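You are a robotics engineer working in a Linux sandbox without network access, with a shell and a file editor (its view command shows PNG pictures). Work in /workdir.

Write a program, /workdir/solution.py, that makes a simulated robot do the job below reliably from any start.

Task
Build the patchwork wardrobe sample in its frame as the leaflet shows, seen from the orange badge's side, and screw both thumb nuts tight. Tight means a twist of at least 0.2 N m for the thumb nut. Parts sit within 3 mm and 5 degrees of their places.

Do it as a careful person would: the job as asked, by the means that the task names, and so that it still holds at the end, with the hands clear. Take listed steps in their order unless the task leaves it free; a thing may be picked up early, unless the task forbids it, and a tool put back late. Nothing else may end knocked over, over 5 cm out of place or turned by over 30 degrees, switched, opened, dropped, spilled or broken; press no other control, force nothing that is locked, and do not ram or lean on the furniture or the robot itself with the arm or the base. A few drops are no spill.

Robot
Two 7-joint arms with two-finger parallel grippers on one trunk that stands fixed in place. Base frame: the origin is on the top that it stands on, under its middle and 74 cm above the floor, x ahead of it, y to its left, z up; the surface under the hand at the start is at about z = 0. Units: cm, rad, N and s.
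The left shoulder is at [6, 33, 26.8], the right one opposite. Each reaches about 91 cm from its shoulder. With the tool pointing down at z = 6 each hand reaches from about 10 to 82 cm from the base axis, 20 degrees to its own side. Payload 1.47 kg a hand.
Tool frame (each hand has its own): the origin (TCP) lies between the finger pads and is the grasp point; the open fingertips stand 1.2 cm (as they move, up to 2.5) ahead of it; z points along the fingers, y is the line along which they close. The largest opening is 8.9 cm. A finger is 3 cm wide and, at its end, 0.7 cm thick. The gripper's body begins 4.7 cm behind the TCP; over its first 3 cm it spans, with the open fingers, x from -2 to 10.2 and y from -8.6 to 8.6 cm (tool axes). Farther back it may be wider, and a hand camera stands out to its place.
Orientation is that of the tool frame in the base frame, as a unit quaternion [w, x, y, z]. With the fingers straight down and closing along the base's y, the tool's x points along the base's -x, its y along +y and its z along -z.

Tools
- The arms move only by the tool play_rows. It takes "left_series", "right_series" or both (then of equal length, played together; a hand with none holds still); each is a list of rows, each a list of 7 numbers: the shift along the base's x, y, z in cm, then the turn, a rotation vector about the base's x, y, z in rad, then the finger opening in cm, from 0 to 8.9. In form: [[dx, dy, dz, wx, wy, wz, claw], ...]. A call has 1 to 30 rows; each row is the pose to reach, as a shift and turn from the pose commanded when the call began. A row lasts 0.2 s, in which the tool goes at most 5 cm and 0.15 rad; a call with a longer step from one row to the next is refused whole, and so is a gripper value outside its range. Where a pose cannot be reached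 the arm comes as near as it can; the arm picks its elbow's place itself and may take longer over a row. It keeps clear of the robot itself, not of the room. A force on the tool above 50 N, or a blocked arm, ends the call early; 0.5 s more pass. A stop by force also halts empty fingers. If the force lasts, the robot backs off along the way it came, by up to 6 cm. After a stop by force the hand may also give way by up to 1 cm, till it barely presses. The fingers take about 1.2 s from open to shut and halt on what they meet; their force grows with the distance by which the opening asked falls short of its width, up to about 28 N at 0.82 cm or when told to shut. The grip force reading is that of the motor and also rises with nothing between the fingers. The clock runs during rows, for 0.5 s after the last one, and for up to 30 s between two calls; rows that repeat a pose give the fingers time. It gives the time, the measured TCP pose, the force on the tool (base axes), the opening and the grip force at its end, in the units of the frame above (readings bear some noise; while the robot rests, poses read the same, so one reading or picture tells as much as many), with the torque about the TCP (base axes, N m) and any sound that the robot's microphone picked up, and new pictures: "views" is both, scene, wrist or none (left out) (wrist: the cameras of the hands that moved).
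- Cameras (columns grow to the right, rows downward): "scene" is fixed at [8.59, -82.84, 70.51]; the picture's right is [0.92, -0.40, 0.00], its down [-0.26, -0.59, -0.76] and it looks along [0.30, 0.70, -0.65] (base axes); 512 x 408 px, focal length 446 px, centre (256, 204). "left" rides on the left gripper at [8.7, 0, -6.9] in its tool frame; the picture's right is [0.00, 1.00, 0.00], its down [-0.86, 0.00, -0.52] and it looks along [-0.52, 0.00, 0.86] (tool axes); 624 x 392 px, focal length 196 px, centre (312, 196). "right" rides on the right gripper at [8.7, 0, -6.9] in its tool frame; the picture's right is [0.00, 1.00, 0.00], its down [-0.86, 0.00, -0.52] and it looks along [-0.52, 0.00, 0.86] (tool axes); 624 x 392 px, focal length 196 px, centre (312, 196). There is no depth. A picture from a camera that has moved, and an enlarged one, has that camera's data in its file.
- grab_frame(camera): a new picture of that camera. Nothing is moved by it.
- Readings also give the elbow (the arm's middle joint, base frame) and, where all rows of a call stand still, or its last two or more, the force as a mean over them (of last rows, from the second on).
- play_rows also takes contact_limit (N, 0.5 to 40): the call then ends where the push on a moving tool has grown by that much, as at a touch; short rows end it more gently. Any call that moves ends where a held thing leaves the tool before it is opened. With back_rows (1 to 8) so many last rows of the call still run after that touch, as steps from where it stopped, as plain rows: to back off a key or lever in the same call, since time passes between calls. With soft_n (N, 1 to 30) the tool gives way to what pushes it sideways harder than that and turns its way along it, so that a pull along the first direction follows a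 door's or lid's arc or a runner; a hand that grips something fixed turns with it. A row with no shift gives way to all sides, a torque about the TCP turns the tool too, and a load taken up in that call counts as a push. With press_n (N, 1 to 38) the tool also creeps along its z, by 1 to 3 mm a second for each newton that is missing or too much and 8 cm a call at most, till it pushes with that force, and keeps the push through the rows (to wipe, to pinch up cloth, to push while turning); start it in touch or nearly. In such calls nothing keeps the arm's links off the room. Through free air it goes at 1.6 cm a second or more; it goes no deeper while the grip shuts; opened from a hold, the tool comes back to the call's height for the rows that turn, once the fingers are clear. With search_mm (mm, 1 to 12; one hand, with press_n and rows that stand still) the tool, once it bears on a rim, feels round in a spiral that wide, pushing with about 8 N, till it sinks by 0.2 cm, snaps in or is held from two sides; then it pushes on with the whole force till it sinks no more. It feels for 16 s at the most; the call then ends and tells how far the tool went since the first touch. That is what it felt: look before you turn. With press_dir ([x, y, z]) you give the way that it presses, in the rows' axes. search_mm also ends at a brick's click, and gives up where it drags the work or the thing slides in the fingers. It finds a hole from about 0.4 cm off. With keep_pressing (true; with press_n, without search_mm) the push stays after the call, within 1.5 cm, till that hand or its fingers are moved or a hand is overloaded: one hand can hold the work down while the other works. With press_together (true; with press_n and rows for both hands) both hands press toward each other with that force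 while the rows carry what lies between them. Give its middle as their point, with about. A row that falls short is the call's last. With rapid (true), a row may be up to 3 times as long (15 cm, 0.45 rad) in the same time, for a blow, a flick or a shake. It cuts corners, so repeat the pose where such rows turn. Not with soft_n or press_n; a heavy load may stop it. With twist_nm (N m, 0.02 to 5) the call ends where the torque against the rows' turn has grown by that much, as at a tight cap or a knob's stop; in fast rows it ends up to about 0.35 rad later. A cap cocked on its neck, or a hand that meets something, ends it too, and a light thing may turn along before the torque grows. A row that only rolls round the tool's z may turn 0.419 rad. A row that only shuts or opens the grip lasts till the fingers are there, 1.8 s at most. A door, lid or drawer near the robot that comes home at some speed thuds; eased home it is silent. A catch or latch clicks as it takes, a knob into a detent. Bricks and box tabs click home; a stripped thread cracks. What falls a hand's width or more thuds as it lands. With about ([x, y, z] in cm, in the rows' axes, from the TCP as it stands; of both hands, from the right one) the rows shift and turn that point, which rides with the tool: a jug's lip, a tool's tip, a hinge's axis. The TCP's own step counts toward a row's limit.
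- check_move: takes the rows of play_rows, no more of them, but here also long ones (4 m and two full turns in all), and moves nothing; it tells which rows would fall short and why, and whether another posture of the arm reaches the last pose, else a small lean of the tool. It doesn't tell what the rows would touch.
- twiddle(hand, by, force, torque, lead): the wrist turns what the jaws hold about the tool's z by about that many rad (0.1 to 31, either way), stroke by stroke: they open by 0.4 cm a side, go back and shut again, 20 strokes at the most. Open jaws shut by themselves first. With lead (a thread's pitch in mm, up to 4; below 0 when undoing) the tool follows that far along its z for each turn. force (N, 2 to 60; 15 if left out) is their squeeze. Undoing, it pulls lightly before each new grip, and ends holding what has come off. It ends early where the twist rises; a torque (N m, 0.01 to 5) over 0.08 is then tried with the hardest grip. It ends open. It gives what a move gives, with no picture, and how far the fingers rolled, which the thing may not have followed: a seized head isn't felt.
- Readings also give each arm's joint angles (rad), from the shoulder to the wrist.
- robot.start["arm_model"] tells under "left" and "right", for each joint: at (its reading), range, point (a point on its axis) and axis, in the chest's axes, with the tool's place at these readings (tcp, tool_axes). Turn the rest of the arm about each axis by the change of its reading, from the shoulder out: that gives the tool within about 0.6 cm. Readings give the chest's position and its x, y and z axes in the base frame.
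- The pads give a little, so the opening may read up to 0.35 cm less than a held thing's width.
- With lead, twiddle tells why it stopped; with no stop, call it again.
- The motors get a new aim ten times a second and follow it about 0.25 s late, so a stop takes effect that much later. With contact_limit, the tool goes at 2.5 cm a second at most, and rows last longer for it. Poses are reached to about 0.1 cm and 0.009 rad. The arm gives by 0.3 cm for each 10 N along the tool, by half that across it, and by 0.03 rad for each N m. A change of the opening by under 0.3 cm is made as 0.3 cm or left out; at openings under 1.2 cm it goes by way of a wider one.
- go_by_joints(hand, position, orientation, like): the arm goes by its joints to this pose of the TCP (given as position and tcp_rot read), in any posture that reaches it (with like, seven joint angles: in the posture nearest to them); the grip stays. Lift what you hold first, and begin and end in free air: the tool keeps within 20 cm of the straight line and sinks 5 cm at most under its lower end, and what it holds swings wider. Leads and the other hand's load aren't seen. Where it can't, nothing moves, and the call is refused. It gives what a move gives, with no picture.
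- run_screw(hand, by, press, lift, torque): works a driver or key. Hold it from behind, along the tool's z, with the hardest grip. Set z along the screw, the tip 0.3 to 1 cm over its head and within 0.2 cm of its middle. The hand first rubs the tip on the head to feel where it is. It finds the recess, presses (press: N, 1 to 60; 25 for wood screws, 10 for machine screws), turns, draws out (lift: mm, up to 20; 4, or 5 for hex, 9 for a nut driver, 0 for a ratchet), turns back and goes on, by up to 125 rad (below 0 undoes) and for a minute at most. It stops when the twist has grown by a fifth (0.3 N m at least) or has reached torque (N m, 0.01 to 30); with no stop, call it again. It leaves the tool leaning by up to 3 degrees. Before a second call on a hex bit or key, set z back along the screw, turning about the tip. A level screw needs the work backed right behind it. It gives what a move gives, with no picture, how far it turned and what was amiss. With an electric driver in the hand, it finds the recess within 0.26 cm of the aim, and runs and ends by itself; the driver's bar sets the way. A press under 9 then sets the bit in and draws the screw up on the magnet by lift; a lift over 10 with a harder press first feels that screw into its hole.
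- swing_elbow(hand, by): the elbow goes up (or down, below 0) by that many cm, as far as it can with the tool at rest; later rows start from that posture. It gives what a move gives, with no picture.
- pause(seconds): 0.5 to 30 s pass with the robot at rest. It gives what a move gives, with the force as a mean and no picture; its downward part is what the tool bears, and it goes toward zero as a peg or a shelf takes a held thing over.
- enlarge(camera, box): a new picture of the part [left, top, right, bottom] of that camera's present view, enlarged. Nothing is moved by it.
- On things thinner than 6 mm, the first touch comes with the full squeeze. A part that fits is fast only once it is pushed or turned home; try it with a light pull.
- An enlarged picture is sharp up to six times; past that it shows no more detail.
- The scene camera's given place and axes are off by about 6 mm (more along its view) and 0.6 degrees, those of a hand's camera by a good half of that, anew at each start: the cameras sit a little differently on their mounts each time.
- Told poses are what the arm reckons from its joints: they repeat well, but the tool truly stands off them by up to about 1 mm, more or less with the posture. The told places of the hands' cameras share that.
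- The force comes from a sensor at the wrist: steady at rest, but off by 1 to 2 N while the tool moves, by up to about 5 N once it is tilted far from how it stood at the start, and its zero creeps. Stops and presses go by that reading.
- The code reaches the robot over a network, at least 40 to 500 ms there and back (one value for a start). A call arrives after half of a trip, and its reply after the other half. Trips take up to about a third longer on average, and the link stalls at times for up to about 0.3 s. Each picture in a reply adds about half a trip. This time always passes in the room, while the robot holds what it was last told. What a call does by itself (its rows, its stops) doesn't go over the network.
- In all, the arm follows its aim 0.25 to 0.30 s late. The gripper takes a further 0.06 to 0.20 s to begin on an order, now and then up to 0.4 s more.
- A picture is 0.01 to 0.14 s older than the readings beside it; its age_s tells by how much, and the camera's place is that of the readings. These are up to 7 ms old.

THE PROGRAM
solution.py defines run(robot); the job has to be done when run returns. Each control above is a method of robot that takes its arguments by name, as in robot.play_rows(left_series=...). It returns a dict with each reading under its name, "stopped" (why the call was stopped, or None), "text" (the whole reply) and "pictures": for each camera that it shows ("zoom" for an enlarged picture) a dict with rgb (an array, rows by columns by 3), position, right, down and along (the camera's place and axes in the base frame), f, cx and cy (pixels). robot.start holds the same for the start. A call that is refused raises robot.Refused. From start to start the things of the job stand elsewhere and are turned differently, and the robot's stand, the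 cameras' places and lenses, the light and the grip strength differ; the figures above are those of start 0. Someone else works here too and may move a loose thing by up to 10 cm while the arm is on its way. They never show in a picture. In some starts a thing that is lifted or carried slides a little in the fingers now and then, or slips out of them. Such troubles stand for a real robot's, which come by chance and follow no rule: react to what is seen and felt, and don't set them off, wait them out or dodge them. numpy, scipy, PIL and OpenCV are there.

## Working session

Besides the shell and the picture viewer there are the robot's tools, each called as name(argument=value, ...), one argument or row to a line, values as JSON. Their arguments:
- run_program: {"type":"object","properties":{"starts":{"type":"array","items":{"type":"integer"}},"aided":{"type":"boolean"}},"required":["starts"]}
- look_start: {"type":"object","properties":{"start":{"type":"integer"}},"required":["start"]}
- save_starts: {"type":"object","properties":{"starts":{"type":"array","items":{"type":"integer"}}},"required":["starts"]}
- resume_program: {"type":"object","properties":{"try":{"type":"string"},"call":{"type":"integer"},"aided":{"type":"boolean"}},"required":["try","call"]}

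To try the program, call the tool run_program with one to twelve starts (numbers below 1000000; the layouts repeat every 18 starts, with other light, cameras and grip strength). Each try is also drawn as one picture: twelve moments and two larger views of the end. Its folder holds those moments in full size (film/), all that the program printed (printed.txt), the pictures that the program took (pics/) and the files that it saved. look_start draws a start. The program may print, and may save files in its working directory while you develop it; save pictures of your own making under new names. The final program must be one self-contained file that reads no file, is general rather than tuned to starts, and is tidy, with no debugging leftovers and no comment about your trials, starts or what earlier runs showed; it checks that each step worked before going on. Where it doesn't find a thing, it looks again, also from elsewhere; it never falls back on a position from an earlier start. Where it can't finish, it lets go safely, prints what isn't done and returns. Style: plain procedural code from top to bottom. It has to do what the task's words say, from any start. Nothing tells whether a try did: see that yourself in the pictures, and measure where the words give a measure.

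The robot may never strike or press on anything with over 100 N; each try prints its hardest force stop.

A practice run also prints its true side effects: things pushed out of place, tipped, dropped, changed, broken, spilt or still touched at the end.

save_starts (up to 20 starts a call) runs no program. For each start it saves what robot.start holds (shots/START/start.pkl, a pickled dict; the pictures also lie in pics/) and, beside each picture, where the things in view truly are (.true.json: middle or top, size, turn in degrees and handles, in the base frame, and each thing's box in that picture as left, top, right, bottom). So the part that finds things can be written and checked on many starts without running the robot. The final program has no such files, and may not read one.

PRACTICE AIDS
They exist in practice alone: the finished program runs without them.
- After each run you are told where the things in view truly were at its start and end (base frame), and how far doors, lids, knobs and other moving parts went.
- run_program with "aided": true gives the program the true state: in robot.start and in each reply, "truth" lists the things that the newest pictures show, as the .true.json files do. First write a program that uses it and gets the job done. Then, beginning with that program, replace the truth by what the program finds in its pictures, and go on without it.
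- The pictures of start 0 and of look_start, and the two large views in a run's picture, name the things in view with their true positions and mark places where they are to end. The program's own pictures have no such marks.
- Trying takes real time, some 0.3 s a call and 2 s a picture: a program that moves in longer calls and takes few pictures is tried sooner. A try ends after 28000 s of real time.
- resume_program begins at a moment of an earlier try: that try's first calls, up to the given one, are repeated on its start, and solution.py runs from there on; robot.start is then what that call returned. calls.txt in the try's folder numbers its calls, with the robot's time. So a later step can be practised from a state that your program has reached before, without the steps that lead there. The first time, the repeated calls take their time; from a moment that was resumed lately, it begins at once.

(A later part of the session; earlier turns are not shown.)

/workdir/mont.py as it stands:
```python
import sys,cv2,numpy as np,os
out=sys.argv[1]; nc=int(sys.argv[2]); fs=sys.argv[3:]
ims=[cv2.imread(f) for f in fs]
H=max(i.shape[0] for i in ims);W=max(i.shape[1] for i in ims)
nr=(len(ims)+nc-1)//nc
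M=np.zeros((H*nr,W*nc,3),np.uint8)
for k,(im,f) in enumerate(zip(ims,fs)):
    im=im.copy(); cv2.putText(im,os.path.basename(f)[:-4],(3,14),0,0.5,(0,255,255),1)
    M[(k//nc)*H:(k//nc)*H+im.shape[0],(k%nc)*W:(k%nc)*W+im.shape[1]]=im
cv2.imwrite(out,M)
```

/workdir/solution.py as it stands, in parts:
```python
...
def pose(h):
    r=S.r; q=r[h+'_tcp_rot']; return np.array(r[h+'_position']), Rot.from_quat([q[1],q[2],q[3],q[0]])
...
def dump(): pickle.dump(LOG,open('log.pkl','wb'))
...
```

```bash
cd /workdir; sed 's/(right hand): the force on the tool changed by as much as was asked; the commanded pose now lies on the row.s line, as far along as the tool got//' runs/011_start0/printed.txt | grep -v '^right' | sed -n 4,34p | cut -c1-170; python3 mont.py /tmp/a.png 3 runs/011_start0/pics/*zoom.png $(ls runs/011_start0/pics/*right.png | sed -n 3p)
```

```text
rel (0, 0, 26) 60.5 [31.86, 3.11, 28.69] [-2.8000e-03  1.0000e-04 -1.5142e+00] None [0.0, -0.2, -2.9] [0.03, 0.0, 0.0] 2.21 27.7
TRY 0 0 0
rel (0, 0, 0) 64.1 [40.59, 3.95, 26.6] [ 0.      0.     -1.5765] None [0.2, -0.3, -3.2] [0.04, 0.02, -0.01] 2.21 27.9
rel (0, 0, -3.8) 68.2 [40.59, 3.98, 23.24] [-0.0028 -0.     -1.5765] stopped in row 16  [-0.2, 0.1, -2.3] [-0.2, -0.01, -0.03] 2.21 27.5
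TRY 0.12 0 0
rel (0, 0, 0) 73.8 [40.61, 3.94, 26.62] [ 0.0071 -0.0043 -1.568 ] None [0.1, -0.5, -3.6] [0.07, 0.01, -0.01] 2.21 28.0
rel (0, 0, -3.8) 77.8 [40.63, 3.96, 23.25] [ 7.100e-03  1.400e-03 -1.568e+00] stopped in row 16  [0.0, -0.3, -2.5] [0.17, 0.02, -0.03] 2.21 27.9
TRY 0 0.12 0
rel (0, 0, 0) 82.0 [40.52, 4.03, 26.57] [ 0.     0.    -1.568] None [-0.1, 0.0, -3.6] [0.0, -0.02, 0.01] 2.21 28.3
rel (0, 0, -3.8) 86.0 [40.52, 4.03, 23.24] [-0.0028  0.     -1.568 ] stopped in row 16  [-0.4, 0.4, -1.5] [-0.2, -0.02, -0.05] 2.21 28.5
TRY 0 0 0.4
rel (0, 0, 0) 90.3 [40.47, 3.97, 26.66] [ 0.     0.    -1.568] None [-0.1, 0.2, -3.5] [-0.03, -0.02, 0.0] 2.21 28.1
rel (0, 0, -3.8) 94.4 [40.52, 4.0, 23.22] [-0.0028  0.     -1.568 ] stopped in row 16  [-0.2, -0.1, -2.8] [0.03, -0.04, 0.01] 2.21 28.4
TRY 0.2 0 0
rel (0, 0, 0) 98.6 [40.7, 3.94, 26.57] [ 0.     0.    -1.568] None [-0.2, -0.5, -3.0] [0.06, -0.02, 0.0] 2.21 27.6
rel (0, 0, -3.8) 100.6 [40.7, 3.94, 25.7] [ 0.0042 -0.0042 -1.568 ] stopped in row 6  [-0.3, -0.1, -2.7] [0.04, -0.05, 0.01] 2.21 27.4
TRY 0 0.25 0
rel (0, 0, 0) 104.8 [40.51, 4.23, 26.58] [ 1.4000e-03 -4.2000e-03 -1.5765e+00] None [0.0, -0.1, -3.1] [0.0, 0.0, 0.0] 2.21 27.9
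rel (0, 0, -3.8) 106.5 [40.5, 4.24, 26.01] [ 0.0042  0.0071 -1.5764] stopped in row 5  [-0.4, -0.3, -2.0] [0.18, -0.01, 0.05] 2.21 27.8
TRY 0 0 0.8
rel (0, 0, 0) 110.8 [40.48, 3.95, 26.58] [-0.     -0.0028 -1.5595] None [0.2, -0.3, -3.5] [0.05, 0.04, 0.0] 2.21 27.7
rel (0, 0, -3.8) 112.6 [40.51, 4.03, 25.95] [-1.4000e-03 -1.4000e-03 -1.5595e+00] stopped in row 5  [-0.1, -0.6, -3.0] [0.11, 0.05, -0.07] 2.21 27.9
TRY 0 0 0
rel (0, 0, 0) 116.8 [40.52, 3.97, 26.63] [-1.400e-03 -1.400e-03 -1.568e+00] None [-0.1, 0.1, -3.1] [-0.02, -0.02, 0.01] 2.21 27.5
rel (0, 0, -3.8) 120.9 [40.48, 3.95, 23.23] [ 1.4000e-03 -4.2000e-03 -1.5708e+00] stopped in row 16  [0.1, 0.0, -2.1] [-0.17, 0.04, -0.03] 2.21 27.9
rel (0, 0, -3.8) 128.6 [40.49, 3.93, 23.23] [ 4.2000e-03  1.4000e-03 -1.5708e+00] stopped in row 16  [-0.5, -0.3, -2.2] [-0.08, -0.04, -0.03] 2.21 27.7
rel (0, 0, 0) 129.9 [40.5, 3.93, 23.23] [ 4.2000e-03  1.4000e-03 -1.5708e+00] None [-0.5, -0.7, -0.3] [0.09, -0.08, 0.0] 3.55 0.0
rel (0, 0, 8) 131.5 [40.47, 3.92, 31.25] [ 4.2000e-03  1.4000e-03 -1.5736e+00] None [0.1, -0.4, -0.2] [0.05, 0.0, 0.0] 3.55 0.1
rel (0, 0, 0) 140.5 [26.09, -46.51, 3.02] [ 2.0000e-03 -2.0000e-04 -2.9152e+00] None [-0.4, -0.4, 0.4] [0.05, -0.06, 0.01] 2.59 27.7
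rel (0, 0, 26) 143.6 [26.11, -46.48, 28.96] [ 1.8000e-03 -2.2000e-03 -2.9152e+00] None [-0.3, -0.6, -0.6] [0.08, -0.04, 0.0] 2.59 27.5
rel (0, 0, -2) 153.2 [40.52, -13.93, 25.41] [ 2.0000e-03 -2.0000e-03  3.1416e+00] stopped in row 9  [0.5, -0.3, 0.2] [-0.04, 0.01, 0.02] 2.59 27.7
```

View /tmp/a.png

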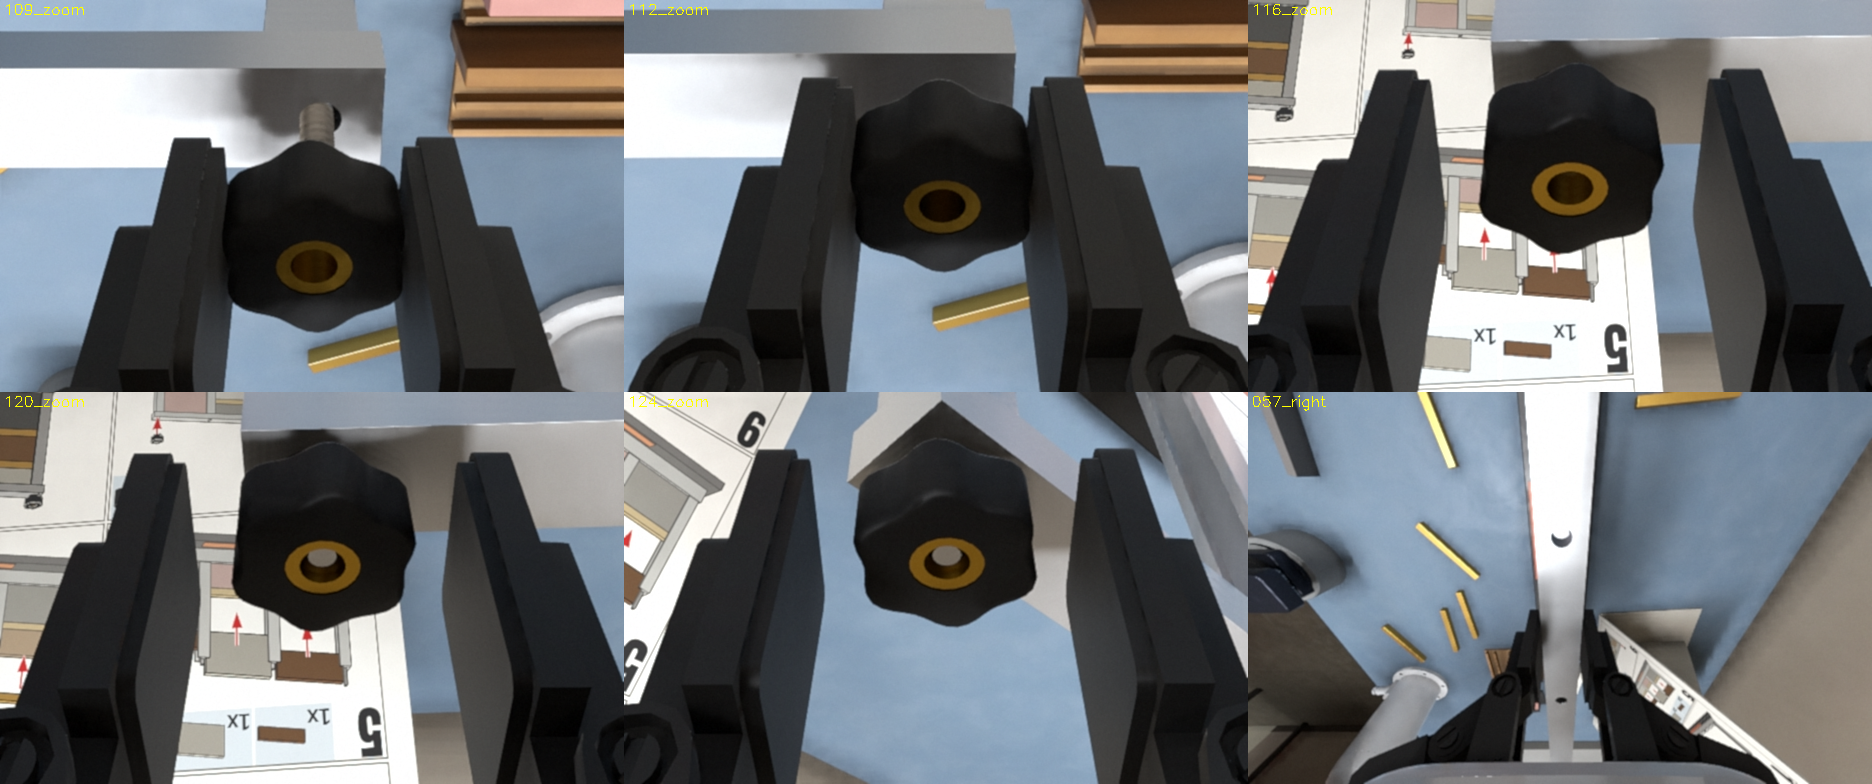

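```bash
cd /workdir
mkdir -p src; cat > src/a_head.py <<'E'
"""Builds the patchwork wardrobe sample: stiles, panels and strips, top rail, thumb nuts.

Lengths are in cm and angles in rad. Everything is found with the hand cameras, whose
mounts are first calibrated on the frame. A hand's "bearing" is the direction, seen from
above, in which its camera stands out from the fingers (the tool's x).
"""
import cv2
import numpy as np
from scipy.optimize import least_squares
from scipy.spatial.transform import Rotation

HANDS = ("right", "left")
OTHER = {"right": "left", "left": "right"}
SIDE = {"right": -1.0, "left": 1.0}
SHOULDER = {"right": np.array([6.0, -33.0, 26.8]), "left": np.array([6.0, 33.0, 26.8])}
CAMERA = np.array([8.7, 0.0, -6.9])
CAMERA_AXES = np.array([[0.0, -0.8563, -0.5165], [1.0, 0.0, 0.0], [0.0, -0.5165, 0.8563]])
WIDE_OPEN = 8.9
UP = np.array([0.0, 0.0, 1.0])

robot = None
state = {}


class Trouble(Exception):
    """A step did not work."""


E
cat > src/b_motion.py <<'E'
# ---------------------------------------------------------------- poses and moves

def wrap(angle):
    return (angle + np.pi) % (2 * np.pi) - np.pi


def heading(angle):
    return np.array([np.cos(angle), np.sin(angle), 0.0])


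def turn(vector):
    return Rotation.from_rotvec(vector).as_matrix()


def turn_vector(matrix):
    return Rotation.from_matrix(matrix).as_rotvec()


def pointing_down(bearing):
    """Tool axes with the fingers straight down and the camera towards the bearing."""
    return np.column_stack([heading(bearing), heading(bearing - np.pi / 2), -UP])


def shortest_turn(start, end):
    """The least rotation vector that takes one direction into another."""
    axis = np.cross(start, end)
    size = np.linalg.norm(axis)
    return axis / size * np.arctan2(size, start @ end) if size > 1e-9 else np.zeros(3)


def lean_and_bearing(axes):
    lean = shortest_turn(-UP, axes[:, 2])
    x = turn(-lean) @ axes[:, 0]
    return lean, np.arctan2(x[1], x[0])


def polar(hand, position):
    """Radius and azimuth of a point about the hand's shoulder."""
    d = position[:2] - SHOULDER[hand][:2]
    return np.hypot(*d), np.arctan2(d[1], d[0])


def around(hand, radius, azimuth, height):
    return SHOULDER[hand] * [1, 1, 0] + radius * heading(azimuth) + height * UP


def fingertip(gap):
    """How far the fingertips stand ahead of the TCP at this opening."""
    return np.sqrt(5.5 ** 2 - (gap / 2 - 0.9) ** 2) - 3.0


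def measured(hand):
    w, x, y, z = state["reply"][hand + "_tcp_rot"]
    return np.array(state["reply"][hand + "_position"]), Rotation.from_quat([x, y, z, w]).as_matrix()


def finger_gap(hand):
    return state["reply"][hand + "_finger_gap"]


def play(hand, poses, **options):
    """Plays poses (position, axes) as rows; gives why the arm stopped short, or None."""
    for first in range(0, len(poses), 30):
        chunk = poses[first:first + 30]
        origin, origin_axes = state["aim"][hand]
        rows = [[*map(float, p - origin), *map(float, turn_vector(axes @ origin_axes.T)), float(state["claw"][hand])]
                for p, axes in chunk]
        state["reply"] = robot.play_rows(**{hand + "_series": rows}, **options)
        position, axes = measured(hand)
        goal, goal_axes = chunk[-1]
        error, twist = position - goal, turn_vector(axes @ goal_axes.T)
        stopped = state["reply"]["stopped"]
        if not stopped and np.linalg.norm(error) < 0.5 and np.linalg.norm(twist) < 0.04:
            state["aim"][hand] = goal + 0.15 * error, turn(0.15 * twist) @ goal_axes
            continue
        state["aim"][hand] = position, axes
        if stopped and "row's line" in stopped:
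            line = straight([(origin, origin_axes)] + chunk, 0.02, 0.002)
            state["aim"][hand] = min(line, key=lambda pose: np.linalg.norm(pose[0] - position))
        return stopped or "the arm fell short"
    return None


def straight(poses, step, turn_step=0.12):
    """Poses along straight lines through the given ones, in steps no longer than asked."""
    out = []
    for (p0, axes0), (p1, axes1) in zip(poses, poses[1:]):
        w = turn_vector(axes1 @ axes0.T)
        n = int(max(np.linalg.norm(p1 - p0) / step, np.linalg.norm(w) / turn_step)) + 1
        out += [(p0 + (p1 - p0) * i / n, turn(w * i / n) @ axes0) for i in range(1, n + 1)]
    return out


def move(hand, position, axes=None, step=2.5, rest=0, **options):
    """Goes straight to a pose and rests there for some rows."""
    axes = state["aim"][hand][1] if axes is None else axes
    poses = straight([state["aim"][hand], (position, axes)], step)
    return play(hand, poses + poses[-1:] * rest, **options)


def set_claw(hand, opening):
    state["claw"][hand] = opening
    return play(hand, [state["aim"][hand]] * 2)


def wrist_roll(hand, position, axes):
    """The camera's bearing from the arm's outward direction; the wrist ends near half a turn."""
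    return wrap(lean_and_bearing(axes)[1] - polar(hand, position)[1])


def arc(hand, start, end):
    """Poses from start to end that swing about the shoulder and keep within the wrist's range."""
    ends = []
    for position, axes in (start, end):
        ends.append(np.r_[polar(hand, position), position[2], wrist_roll(hand, position, axes),
                          lean_and_bearing(axes)[0]])
    joint = SIDE[hand] * state["reply"][hand + "_joint angles"][6]
    if abs(ends[0][3]) > 2.4 and abs(joint) > 2.0 and ends[0][3] * joint < 0:
        ends[0][3] += 2 * np.pi * np.sign(joint)
    knots = []
    for t in np.linspace(0, 1, 200):
        radius, azimuth, height, roll, *lean = ends[0] + t * (ends[1] - ends[0])
        knots.append((around(hand, radius, azimuth, height), turn(lean) @ pointing_down(azimuth + roll)))
    shift = max(np.linalg.norm(b[0] - a[0]) for a, b in zip(knots, knots[1:]))
    change = ends[1] - ends[0]
    twist = abs(change[1] + change[3]) + np.linalg.norm(change[4:])
    n = int(max(shift * 199 / 3.5, twist / 0.125)) + 1
    return [knots[round(199 * i / n)] for i in range(1, n + 1)]


E
cat > src/c_camera.py <<'E'
# ---------------------------------------------------------------- cameras

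def keep_picture(hand, picture):
    picture = dict(picture, hand=hand)
    picture["told"] = np.column_stack([picture["right"], picture["down"], picture["along"]])
    picture["tones"] = cv2.GaussianBlur(np.log(picture["rgb"].astype(np.float32) + 24), (0, 0), 0.6)
    return picture


def wide_picture(hand):
    return keep_picture(hand, robot.grab_frame(camera=hand)["pictures"][hand])


def zoom_picture(hand, points, most=6.0):
    """An enlarged picture that just holds the points, or None if they are out of view."""
    position, axes = measured(hand)
    view = dict(hand=hand, position=position + axes @ CAMERA, told=axes @ CAMERA_AXES, **state["lens"][hand])
    pixels = project(view, np.reshape(points, (-1, 3)))
    low, high = np.clip(pixels.min(0), 0, [624, 392]), np.clip(pixels.max(0), 0, [624, 392])
    if (high - low).min() <= 0:
        return None
    width = int(np.clip(max(*((high - low) * [1, 624 / 392]), 624 / most), 0, 624))
    size = np.array([width, int(width * 392 / 624)])
    corner = np.clip((low + high - size) / 2, 0, [624, 392] - size).astype(int)
    box = [int(v) for v in (*corner, *(corner + size))]
    return keep_picture(hand, robot.enlarge(camera=hand, box=box)["pictures"]["zoom"])


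def camera_pose(picture, mount=None):
    mount = state["mount"][picture["hand"]] if mount is None else mount
    return picture["position"] + picture["told"] @ mount[:3], picture["told"] @ turn(mount[3:])


def project(picture, points, mount=None):
    centre, axes = camera_pose(picture, mount)
    d = (points - centre) @ axes
    return d[..., :2] / np.maximum(d[..., 2:], 0.01) * picture["f"] + [picture["cx"], picture["cy"]]


def on_plane(picture, pixel, height):
    """Where the ray through a pixel meets a level plane."""
    centre, axes = camera_pose(picture)
    ray = axes @ [pixel[0] - picture["cx"], pixel[1] - picture["cy"], picture["f"]]
    return centre + ray * (height - centre[2]) / ray[2]


def cube(centre, size):
    """The eight corners of an upright box."""
    signs = np.array([[x, y, z] for x in (-1, 1) for y in (-1, 1) for z in (-1, 1)])
    return centre + signs * np.asarray(size) / 2


E
cat > src/x_survey.py <<'E'
import pickle
def viewpoint(hand, target, bearing, height):
    axes = pointing_down(bearing)
    sight = axes @ [-np.sin(0.36), 0, np.cos(0.36)]
    position = target - sight * (height - target[2]) / -sight[2] - axes @ CAMERA
    radius, azimuth = polar(hand, position)
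    far = np.sqrt(62.0 ** 2 - (position[2] + 24.7 - 26.8) ** 2) + 3
    position = around(hand, np.clip(radius, 27, far), azimuth, position[2])
    for _ in range(3):
        ray = target - position - axes @ CAMERA
        axes = turn(shortest_turn(sight, ray / np.linalg.norm(ray))) @ pointing_down(bearing)
    return position, axes

def fly(hand, position, axes):
    here = state["aim"][hand]
    poses = arc(hand, here, (position, axes))
    why = play(hand, poses + poses[-1:] * 2)
    if why: print("FLY", hand, np.round(position,1), why, measured(hand)[0])

def park(hand):
    az = SIDE[hand] * 1.6
    fly(hand, around(hand, 36, az, 40), pointing_down(az))

def badge_guess(pictures):
    best=[]
    for p in pictures:
        r,g,b = np.moveaxis(p["rgb"].astype(float)+1,2,0)
        m=((r>1.55*g)&(r>1.9*b)&(r>110)).astype(np.uint8)
        m=cv2.morphologyEx(m,cv2.MORPH_CLOSE,np.ones((5,5),np.uint8))
        for c in cv2.findContours(m,cv2.RETR_EXTERNAL,cv2.CHAIN_APPROX_NONE)[0]:
            if len(c)<20: continue
            P=np.array([on_plane(p,u+0.5,1.68)[:2] for u in c[:,0]],np.float32)
            (x,y),s,a=cv2.minAreaRect(P)
            best.append((abs(max(s)-14)+3*abs(min(s)-2),x,y))
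    print(np.round(sorted(best)[:4],2))
    return np.array([*min(best)[1:],1.68])

def run(the_robot):
    global robot
    robot = the_robot
    state.update(reply=robot.start, aim={}, claw={}, mount={}, lens={})
    for h in HANDS:
        state["aim"][h]=measured(h); state["claw"][h]=WIDE_OPEN; state["mount"][h]=np.zeros(6)
        state["lens"][h]={k:robot.start["pictures"][h][k] for k in ("f","cx","cy")}
    L=[]
    def log(tag,p):
        if p is not None: L.append((tag,{k:v for k,v in p.items() if k!='tones'}))
        return p
    for h in HANDS:
        p,R=state["aim"][h]; move(h,np.r_[p[:2],38.0])
    park("left")
    pics=[]
    for h in HANDS:
        for r,az in [(30,-1.1),(30,0),(30,1.0),(52,0.38),(52,-0.18),(52,-0.75)]:
            az*=-SIDE[h]
            fly(h,around(h,r,az,38),pointing_down(az))
            pics.append(log("survey",wide_picture(h)))
        park(h)
    c=badge_guess(pics)+[3,0,0]
    for h in HANDS:
        az=polar(h,c)[1]
        for roll in (-2.1,-0.7,0.7,2.1):
            p,R=viewpoint(h,c,az+roll,41)
            fly(h,p,R)
            log("cwide",wide_picture(h))
            log("cbase",zoom_picture(h,cube(c+[-1,0,1],[9,18,3]),4))
            for s in (-1,1): log("cpost",zoom_picture(h,cube(c+[0,s*17.9,19],[3,3,1])))
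        park(h)
    pickle.dump(L,open("log.pkl","wb"))
E
cat src/a_head.py src/b_motion.py src/c_camera.py src/x_survey.py > solution.py
```

```text
(no output)
```

run_program(
  starts=[20],
)

```text
start 20: the program ran to its end; ended at 129 s after 75 calls; force stops 0; side effects: none; picture: runs/012_start20/film.png
truly, at the start (base frame, cm): grooved stile middle [35.9, 15.6, 10.6], turned -98.0 degrees; grooved stile middle [37.2, -69.6, 10.6], turned -85.0 degrees; tall panel middle [44.7, 4.6, 4.0], turned -90.0 degrees; trim strip middle [54.0, -3.3, 0.6], turned 50.0 degrees; medium panel middle [30.4, -57.5, 2.8], turned -97.0 degrees; trim strip middle [17.7, -30.5, 0.6], turned 173.0 degrees; low panel middle [11.9, -67.7, 1.4], turned -128.0 degrees; medium panel middle [39.9, 4.6, 2.8], turned -90.0 degrees; trim strip middle [45.9, -48.9, 0.6], turned -173.0 degrees; tall panel middle [39.9, -58.5, 4.0], turned -97.0 degrees; trim strip middle [25.4, -21.1, 0.6], turned 120.0 degrees; low panel middle [49.4, 9.0, 1.4], turned 98.0 degrees; medium panel middle [35.1, 4.6, 2.8], turned -90.0 degrees; low panel middle [17.4, -8.6, 1.4], turned 42.0 degrees; trim strip middle [9.8, -42.8, 0.6], turned 20.0 degrees; tall panel middle [35.1, -58.0, 4.0], turned -97.0 degrees
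truly, at the end (base frame, cm): grooved stile middle [35.9, 15.6, 10.6], turned -98.0 degrees; grooved stile middle [37.2, -69.6, 10.6], turned -85.0 degrees; tall panel middle [44.7, 4.6, 4.0], turned -90.0 degrees; trim strip middle [54.0, -3.3, 0.6], turned 50.0 degrees; medium panel middle [30.4, -57.5, 2.8], turned -97.0 degrees; trim strip middle [17.7, -30.5, 0.6], turned 173.0 degrees; low panel middle [11.9, -67.7, 1.4], turned -128.0 degrees; medium panel middle [39.9, 4.6, 2.8], turned -90.0 degrees; trim strip middle [45.9, -48.9, 0.6], turned -173.0 degrees; tall panel middle [39.9, -58.5, 4.0], turned -97.0 degrees; trim strip middle [25.4, -21.1, 0.6], turned 120.0 degrees; low panel middle [49.4, 9.0, 1.4], turned 98.0 degrees; medium panel middle [35.1, 4.6, 2.8], turned -90.0 degrees; trim strip middle [8.3, -18.6, 0.6], turned -153.0 degrees; low panel middle [17.4, -8.6, 1.4], turned 42.0 degrees; trim strip middle [9.8, -42.8, 0.6], turned 20.0 degrees
[[  0.25  37.1  -25.91]
 [  1.04  36.99 -25.84]
 [  1.39  37.28 -25.92]
 [  2.02  36.43 -25.62]]
```

```bash
cd /workdir && ls && cat src/a_head.py src/b_motion.py src/c_camera.py src/x_survey.py
```

```text
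devlib.py
e1.py
e2.py
e3.py
e4.py
e5.py
e6.py
fitdev.py
mk.sh
mont.py
pics
runs
shots
solution.py
src
start0
stitch.py
t1.py
t2.py
t3.py
"""Builds the patchwork wardrobe sample: stiles, panels and strips, top rail, thumb nuts.

Lengths are in cm and angles in rad. Everything is found with the hand cameras, whose
mounts are first calibrated on the frame. A hand's "bearing" is the direction, seen from
above, in which its camera stands out from the fingers (the tool's x).
"""
import cv2
import numpy as np
from scipy.optimize import least_squares
from scipy.spatial.transform import Rotation

HANDS = ("right", "left")
OTHER = {"right": "left", "left": "right"}
SIDE = {"right": -1.0, "left": 1.0}
SHOULDER = {"right": np.array([6.0, -33.0, 26.8]), "left": np.array([6.0, 33.0, 26.8])}
CAMERA = np.array([8.7, 0.0, -6.9])
CAMERA_AXES = np.array([[0.0, -0.8563, -0.5165], [1.0, 0.0, 0.0], [0.0, -0.5165, 0.8563]])
WIDE_OPEN = 8.9
UP = np.array([0.0, 0.0, 1.0])

robot = None
state = {}


class Trouble(Exception):
    """A step did not work."""


# ---------------------------------------------------------------- poses and moves

def wrap(angle):
    return (angle + np.pi) % (2 * np.pi) - np.pi


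def heading(angle):
    return np.array([np.cos(angle), np.sin(angle), 0.0])


def turn(vector):
    return Rotation.from_rotvec(vector).as_matrix()


def turn_vector(matrix):
    return Rotation.from_matrix(matrix).as_rotvec()


def pointing_down(bearing):
    """Tool axes with the fingers straight down and the camera towards the bearing."""
    return np.column_stack([heading(bearing), heading(bearing - np.pi / 2), -UP])


def shortest_turn(start, end):
    """The least rotation vector that takes one direction into another."""
    axis = np.cross(start, end)
    size = np.linalg.norm(axis)
    return axis / size * np.arctan2(size, start @ end) if size > 1e-9 else np.zeros(3)


def lean_and_bearing(axes):
    lean = shortest_turn(-UP, axes[:, 2])
    x = turn(-lean) @ axes[:, 0]
    return lean, np.arctan2(x[1], x[0])


def polar(hand, position):
    """Radius and azimuth of a point about the hand's shoulder."""
    d = position[:2] - SHOULDER[hand][:2]
    return np.hypot(*d), np.arctan2(d[1], d[0])


def around(hand, radius, azimuth, height):
    return SHOULDER[hand] * [1, 1, 0] + radius * heading(azimuth) + height * UP


def fingertip(gap):
    """How far the fingertips stand ahead of the TCP at this opening."""
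    return np.sqrt(5.5 ** 2 - (gap / 2 - 0.9) ** 2) - 3.0


def measured(hand):
    w, x, y, z = state["reply"][hand + "_tcp_rot"]
    return np.array(state["reply"][hand + "_position"]), Rotation.from_quat([x, y, z, w]).as_matrix()


def finger_gap(hand):
    return state["reply"][hand + "_finger_gap"]


def play(hand, poses, **options):
    """Plays poses (position, axes) as rows; gives why the arm stopped short, or None."""
    for first in range(0, len(poses), 30):
        chunk = poses[first:first + 30]
        origin, origin_axes = state["aim"][hand]
        rows = [[*map(float, p - origin), *map(float, turn_vector(axes @ origin_axes.T)), float(state["claw"][hand])]
                for p, axes in chunk]
        state["reply"] = robot.play_rows(**{hand + "_series": rows}, **options)
        position, axes = measured(hand)
        goal, goal_axes = chunk[-1]
        error, twist = position - goal, turn_vector(axes @ goal_axes.T)
        stopped = state["reply"]["stopped"]
        if not stopped and np.linalg.norm(error) < 0.5 and np.linalg.norm(twist) < 0.04:
            state["aim"][hand] = goal + 0.15 * error, turn(0.15 * twist) @ goal_axes
            continue
        state["aim"][hand] = position, axes
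        if stopped and "row's line" in stopped:
            line = straight([(origin, origin_axes)] + chunk, 0.02, 0.002)
            state["aim"][hand] = min(line, key=lambda pose: np.linalg.norm(pose[0] - position))
        return stopped or "the arm fell short"
    return None


def straight(poses, step, turn_step=0.12):
    """Poses along straight lines through the given ones, in steps no longer than asked."""
    out = []
    for (p0, axes0), (p1, axes1) in zip(poses, poses[1:]):
        w = turn_vector(axes1 @ axes0.T)
        n = int(max(np.linalg.norm(p1 - p0) / step, np.linalg.norm(w) / turn_step)) + 1
        out += [(p0 + (p1 - p0) * i / n, turn(w * i / n) @ axes0) for i in range(1, n + 1)]
    return out


def move(hand, position, axes=None, step=2.5, rest=0, **options):
    """Goes straight to a pose and rests there for some rows."""
    axes = state["aim"][hand][1] if axes is None else axes
    poses = straight([state["aim"][hand], (position, axes)], step)
    return play(hand, poses + poses[-1:] * rest, **options)


def set_claw(hand, opening):
    state["claw"][hand] = opening
    return play(hand, [state["aim"][hand]] * 2)


def wrist_roll(hand, position, axes):
    """The camera's bearing from the arm's outward direction; the wrist ends near half a turn."""
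    return wrap(lean_and_bearing(axes)[1] - polar(hand, position)[1])


def arc(hand, start, end):
    """Poses from start to end that swing about the shoulder and keep within the wrist's range."""
    ends = []
    for position, axes in (start, end):
        ends.append(np.r_[polar(hand, position), position[2], wrist_roll(hand, position, axes),
                          lean_and_bearing(axes)[0]])
    joint = SIDE[hand] * state["reply"][hand + "_joint angles"][6]
    if abs(ends[0][3]) > 2.4 and abs(joint) > 2.0 and ends[0][3] * joint < 0:
        ends[0][3] += 2 * np.pi * np.sign(joint)
    knots = []
    for t in np.linspace(0, 1, 200):
        radius, azimuth, height, roll, *lean = ends[0] + t * (ends[1] - ends[0])
        knots.append((around(hand, radius, azimuth, height), turn(lean) @ pointing_down(azimuth + roll)))
    shift = max(np.linalg.norm(b[0] - a[0]) for a, b in zip(knots, knots[1:]))
    change = ends[1] - ends[0]
    twist = abs(change[1] + change[3]) + np.linalg.norm(change[4:])
    n = int(max(shift * 199 / 3.5, twist / 0.125)) + 1
    return [knots[round(199 * i / n)] for i in range(1, n + 1)]


# ---------------------------------------------------------------- cameras

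def keep_picture(hand, picture):
    picture = dict(picture, hand=hand)
    picture["told"] = np.column_stack([picture["right"], picture["down"], picture["along"]])
    picture["tones"] = cv2.GaussianBlur(np.log(picture["rgb"].astype(np.float32) + 24), (0, 0), 0.6)
    return picture


def wide_picture(hand):
    return keep_picture(hand, robot.grab_frame(camera=hand)["pictures"][hand])


def zoom_picture(hand, points, most=6.0):
    """An enlarged picture that just holds the points, or None if they are out of view."""
    position, axes = measured(hand)
    view = dict(hand=hand, position=position + axes @ CAMERA, told=axes @ CAMERA_AXES, **state["lens"][hand])
    pixels = project(view, np.reshape(points, (-1, 3)))
    low, high = np.clip(pixels.min(0), 0, [624, 392]), np.clip(pixels.max(0), 0, [624, 392])
    if (high - low).min() <= 0:
        return None
    width = int(np.clip(max(*((high - low) * [1, 624 / 392]), 624 / most), 0, 624))
    size = np.array([width, int(width * 392 / 624)])
    corner = np.clip((low + high - size) / 2, 0, [624, 392] - size).astype(int)
    box = [int(v) for v in (*corner, *(corner + size))]
    return keep_picture(hand, robot.enlarge(camera=hand, box=box)["pictures"]["zoom"])


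def camera_pose(picture, mount=None):
    mount = state["mount"][picture["hand"]] if mount is None else mount
    return picture["position"] + picture["told"] @ mount[:3], picture["told"] @ turn(mount[3:])


def project(picture, points, mount=None):
    centre, axes = camera_pose(picture, mount)
    d = (points - centre) @ axes
    return d[..., :2] / np.maximum(d[..., 2:], 0.01) * picture["f"] + [picture["cx"], picture["cy"]]


def on_plane(picture, pixel, height):
    """Where the ray through a pixel meets a level plane."""
    centre, axes = camera_pose(picture)
    ray = axes @ [pixel[0] - picture["cx"], pixel[1] - picture["cy"], picture["f"]]
    return centre + ray * (height - centre[2]) / ray[2]


def cube(centre, size):
    """The eight corners of an upright box."""
    signs = np.array([[x, y, z] for x in (-1, 1) for y in (-1, 1) for z in (-1, 1)])
    return centre + signs * np.asarray(size) / 2


import pickle
def viewpoint(hand, target, bearing, height):
    axes = pointing_down(bearing)
    sight = axes @ [-np.sin(0.36), 0, np.cos(0.36)]
    position = target - sight * (height - target[2]) / -sight[2] - axes @ CAMERA
    radius, azimuth = polar(hand, position)
    far = np.sqrt(62.0 ** 2 - (position[2] + 24.7 - 26.8) ** 2) + 3
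    position = around(hand, np.clip(radius, 27, far), azimuth, position[2])
    for _ in range(3):
        ray = target - position - axes @ CAMERA
        axes = turn(shortest_turn(sight, ray / np.linalg.norm(ray))) @ pointing_down(bearing)
    return position, axes

def fly(hand, position, axes):
    here = state["aim"][hand]
    poses = arc(hand, here, (position, axes))
    why = play(hand, poses + poses[-1:] * 2)
    if why: print("FLY", hand, np.round(position,1), why, measured(hand)[0])

def park(hand):
    az = SIDE[hand] * 1.6
    fly(hand, around(hand, 36, az, 40), pointing_down(az))

def badge_guess(pictures):
    best=[]
    for p in pictures:
        r,g,b = np.moveaxis(p["rgb"].astype(float)+1,2,0)
        m=((r>1.55*g)&(r>1.9*b)&(r>110)).astype(np.uint8)
        m=cv2.morphologyEx(m,cv2.MORPH_CLOSE,np.ones((5,5),np.uint8))
        for c in cv2.findContours(m,cv2.RETR_EXTERNAL,cv2.CHAIN_APPROX_NONE)[0]:
            if len(c)<20: continue
            P=np.array([on_plane(p,u+0.5,1.68)[:2] for u in c[:,0]],np.float32)
            (x,y),s,a=cv2.minAreaRect(P)
            best.append((abs(max(s)-14)+3*abs(min(s)-2),x,y))
    print(np.round(sorted(best)[:4],2))
    return np.array([*min(best)[1:],1.68])

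def run(the_robot):
    global robot
    robot = the_robot
    state.update(reply=robot.start, aim={}, claw={}, mount={}, lens={})
    for h in HANDS:
        state["aim"][h]=measured(h); state["claw"][h]=WIDE_OPEN; state["mount"][h]=np.zeros(6)
        state["lens"][h]={k:robot.start["pictures"][h][k] for k in ("f","cx","cy")}
    L=[]
    def log(tag,p):
        if p is not None: L.append((tag,{k:v for k,v in p.items() if k!='tones'}))
        return p
    for h in HANDS:
        p,R=state["aim"][h]; move(h,np.r_[p[:2],38.0])
    park("left")
    pics=[]
    for h in HANDS:
        for r,az in [(30,-1.1),(30,0),(30,1.0),(52,0.38),(52,-0.18),(52,-0.75)]:
            az*=-SIDE[h]
            fly(h,around(h,r,az,38),pointing_down(az))
            pics.append(log("survey",wide_picture(h)))
        park(h)
    c=badge_guess(pics)+[3,0,0]
    for h in HANDS:
        az=polar(h,c)[1]
        for roll in (-2.1,-0.7,0.7,2.1):
            p,R=viewpoint(h,c,az+roll,41)
            fly(h,p,R)
            log("cwide",wide_picture(h))
            log("cbase",zoom_picture(h,cube(c+[-1,0,1],[9,18,3]),4))
            for s in (-1,1): log("cpost",zoom_picture(h,cube(c+[0,s*17.9,19],[3,3,1])))
        park(h)
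    pickle.dump(L,open("log.pkl","wb"))
```

```bash
cd /workdir && cat fitdev.py && ls runs && ls runs/012_start20 && cat runs/012_start20/printed.txt | head -50
```

```text
import numpy as np, cv2, pickle
from scipy.spatial.transform import Rotation as Rot
from scipy.optimize import least_squares
def cam(pic,m):
    R=np.array([pic['right'],pic['down'],pic['along']]).T
    return pic['position']+R@m[:3], R@Rot.from_rotvec(m[3:]).as_matrix()
def proj(pic,m,P):
    c,R=cam(pic,m); d=(P-c)@R
    return d[...,:2]/np.maximum(d[...,2:],1e-3)*pic['f']+[pic['cx'],pic['cy']]
def ray(pic,m,uv):
    c,R=cam(pic,m); d=R@np.array([(uv[0]-pic['cx'])/pic['f'],(uv[1]-pic['cy'])/pic['f'],1]); return c,d/np.linalg.norm(d)
def sample(img,uv):
    sh=uv.shape[:-1]; q=(uv.reshape(sh[0],-1,2)-0.5).astype(np.float32)
    return cv2.remap(img,q[...,0],q[...,1],cv2.INTER_LINEAR,borderMode=cv2.BORDER_REPLICATE).reshape(sh+(3,))
def measure(pic,m,segs,pols,Rpx,L=14):
    if 'sm' not in pic: pic['sm']=cv2.GaussianBlur(pic['rgb'].astype(np.float32),(0,0),0.7)
    out=[]
    for i,(sg,pol) in enumerate(zip(segs,pols)):
        if pol is False: continue
        uv=proj(pic,m,sg); ln=np.linalg.norm(uv[1]-uv[0])
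        if ln<5 or ln>5000: continue
        n=int(np.clip(ln//L,1,40)); t=0.08+0.84*(np.arange(n)+0.5)/n
        P=sg[0]+t[:,None]*(sg[1]-sg[0]); p=proj(pic,m,P)
        tg=(uv[1]-uv[0])/ln; nr=np.array([-tg[1],tg[0]])
        ok=(p[:,0]>8)&(p[:,0]<616)&(p[:,1]>8)&(p[:,1]<384)
        if not ok.any(): continue
        s=np.arange(-Rpx-1,Rpx+1.01,0.5); a=np.linspace(-1,1,7)*min(L/2,0.4*ln/n)
        g=sample(pic['sm'],p[ok][:,None,None]+s[None,:,None,None]*nr+a[None,None,:,None]*tg).mean(2)
        d=g[:,2:]-g[:,:-2]; s=s[1:-1]
        e=np.linalg.norm(d,axis=2) if pol is None else d@np.array(pol)
        for tt,pp,ee in zip(t[ok],p[ok],e):
            k=np.argmax((ee*(1-0.5*(s/(Rpx+1))**2))[1:-1])+1
            if ee[k]<6 or ee[k]<ee[k-1] or ee[k]<ee[k+1]: continue
            off=s[k]+0.25*(ee[k-1]-ee[k+1])/(ee[k-1]-2*ee[k]+ee[k+1]-1e-9)
            out.append((i,tt,*(pp+off*nr),*nr))
    return np.array(out).reshape(-1,6)
def resid(pic,m,segs,M):
    i=M[:,0].astype(int); P=segs[i,0]+M[:,1:2]*(segs[i,1]-segs[i,0])
    return ((proj(pic,m,P)-M[:,2:4])*M[:,4:6]).sum(1)
def rect(x0,x1,y0,y1,z):
    c=np.array([[x0,y0,z],[x0,y1,z],[x1,y1,z],[x1,y0,z]]); return [np.array([c[i],c[(i+1)%4]]) for i in range(4)]
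def draw(pic,m,segs,M=None,k=1):
    im=cv2.resize(pic['rgb'][...,::-1].copy(),None,fx=k,fy=k,interpolation=cv2.INTER_CUBIC)
    for sg in segs:
        uv=np.clip((proj(pic,m,sg)*k-0.5)*16,-1e6,1e6).astype(int); cv2.line(im,tuple(uv[0]),tuple(uv[1]),(0,255,0),1,cv2.LINE_AA,4)
    if M is not None:
        for r in M: cv2.circle(im,tuple(((r[2:4]*k-0.5)*16).astype(int)),20,(0,0,255),-1,cv2.LINE_AA,4)
    return im
002_start2
003_start6
004_start0
005_start0
006_start0
007_start0
008_start0
009_start0
010_start0
011_start0
012_start20
calls.txt
film
film.png
log.pkl
pics
printed.txt
solution.py
[[  0.25  37.1  -25.91]
 [  1.04  36.99 -25.84]
 [  1.39  37.28 -25.92]
 [  2.02  36.43 -25.62]]
```

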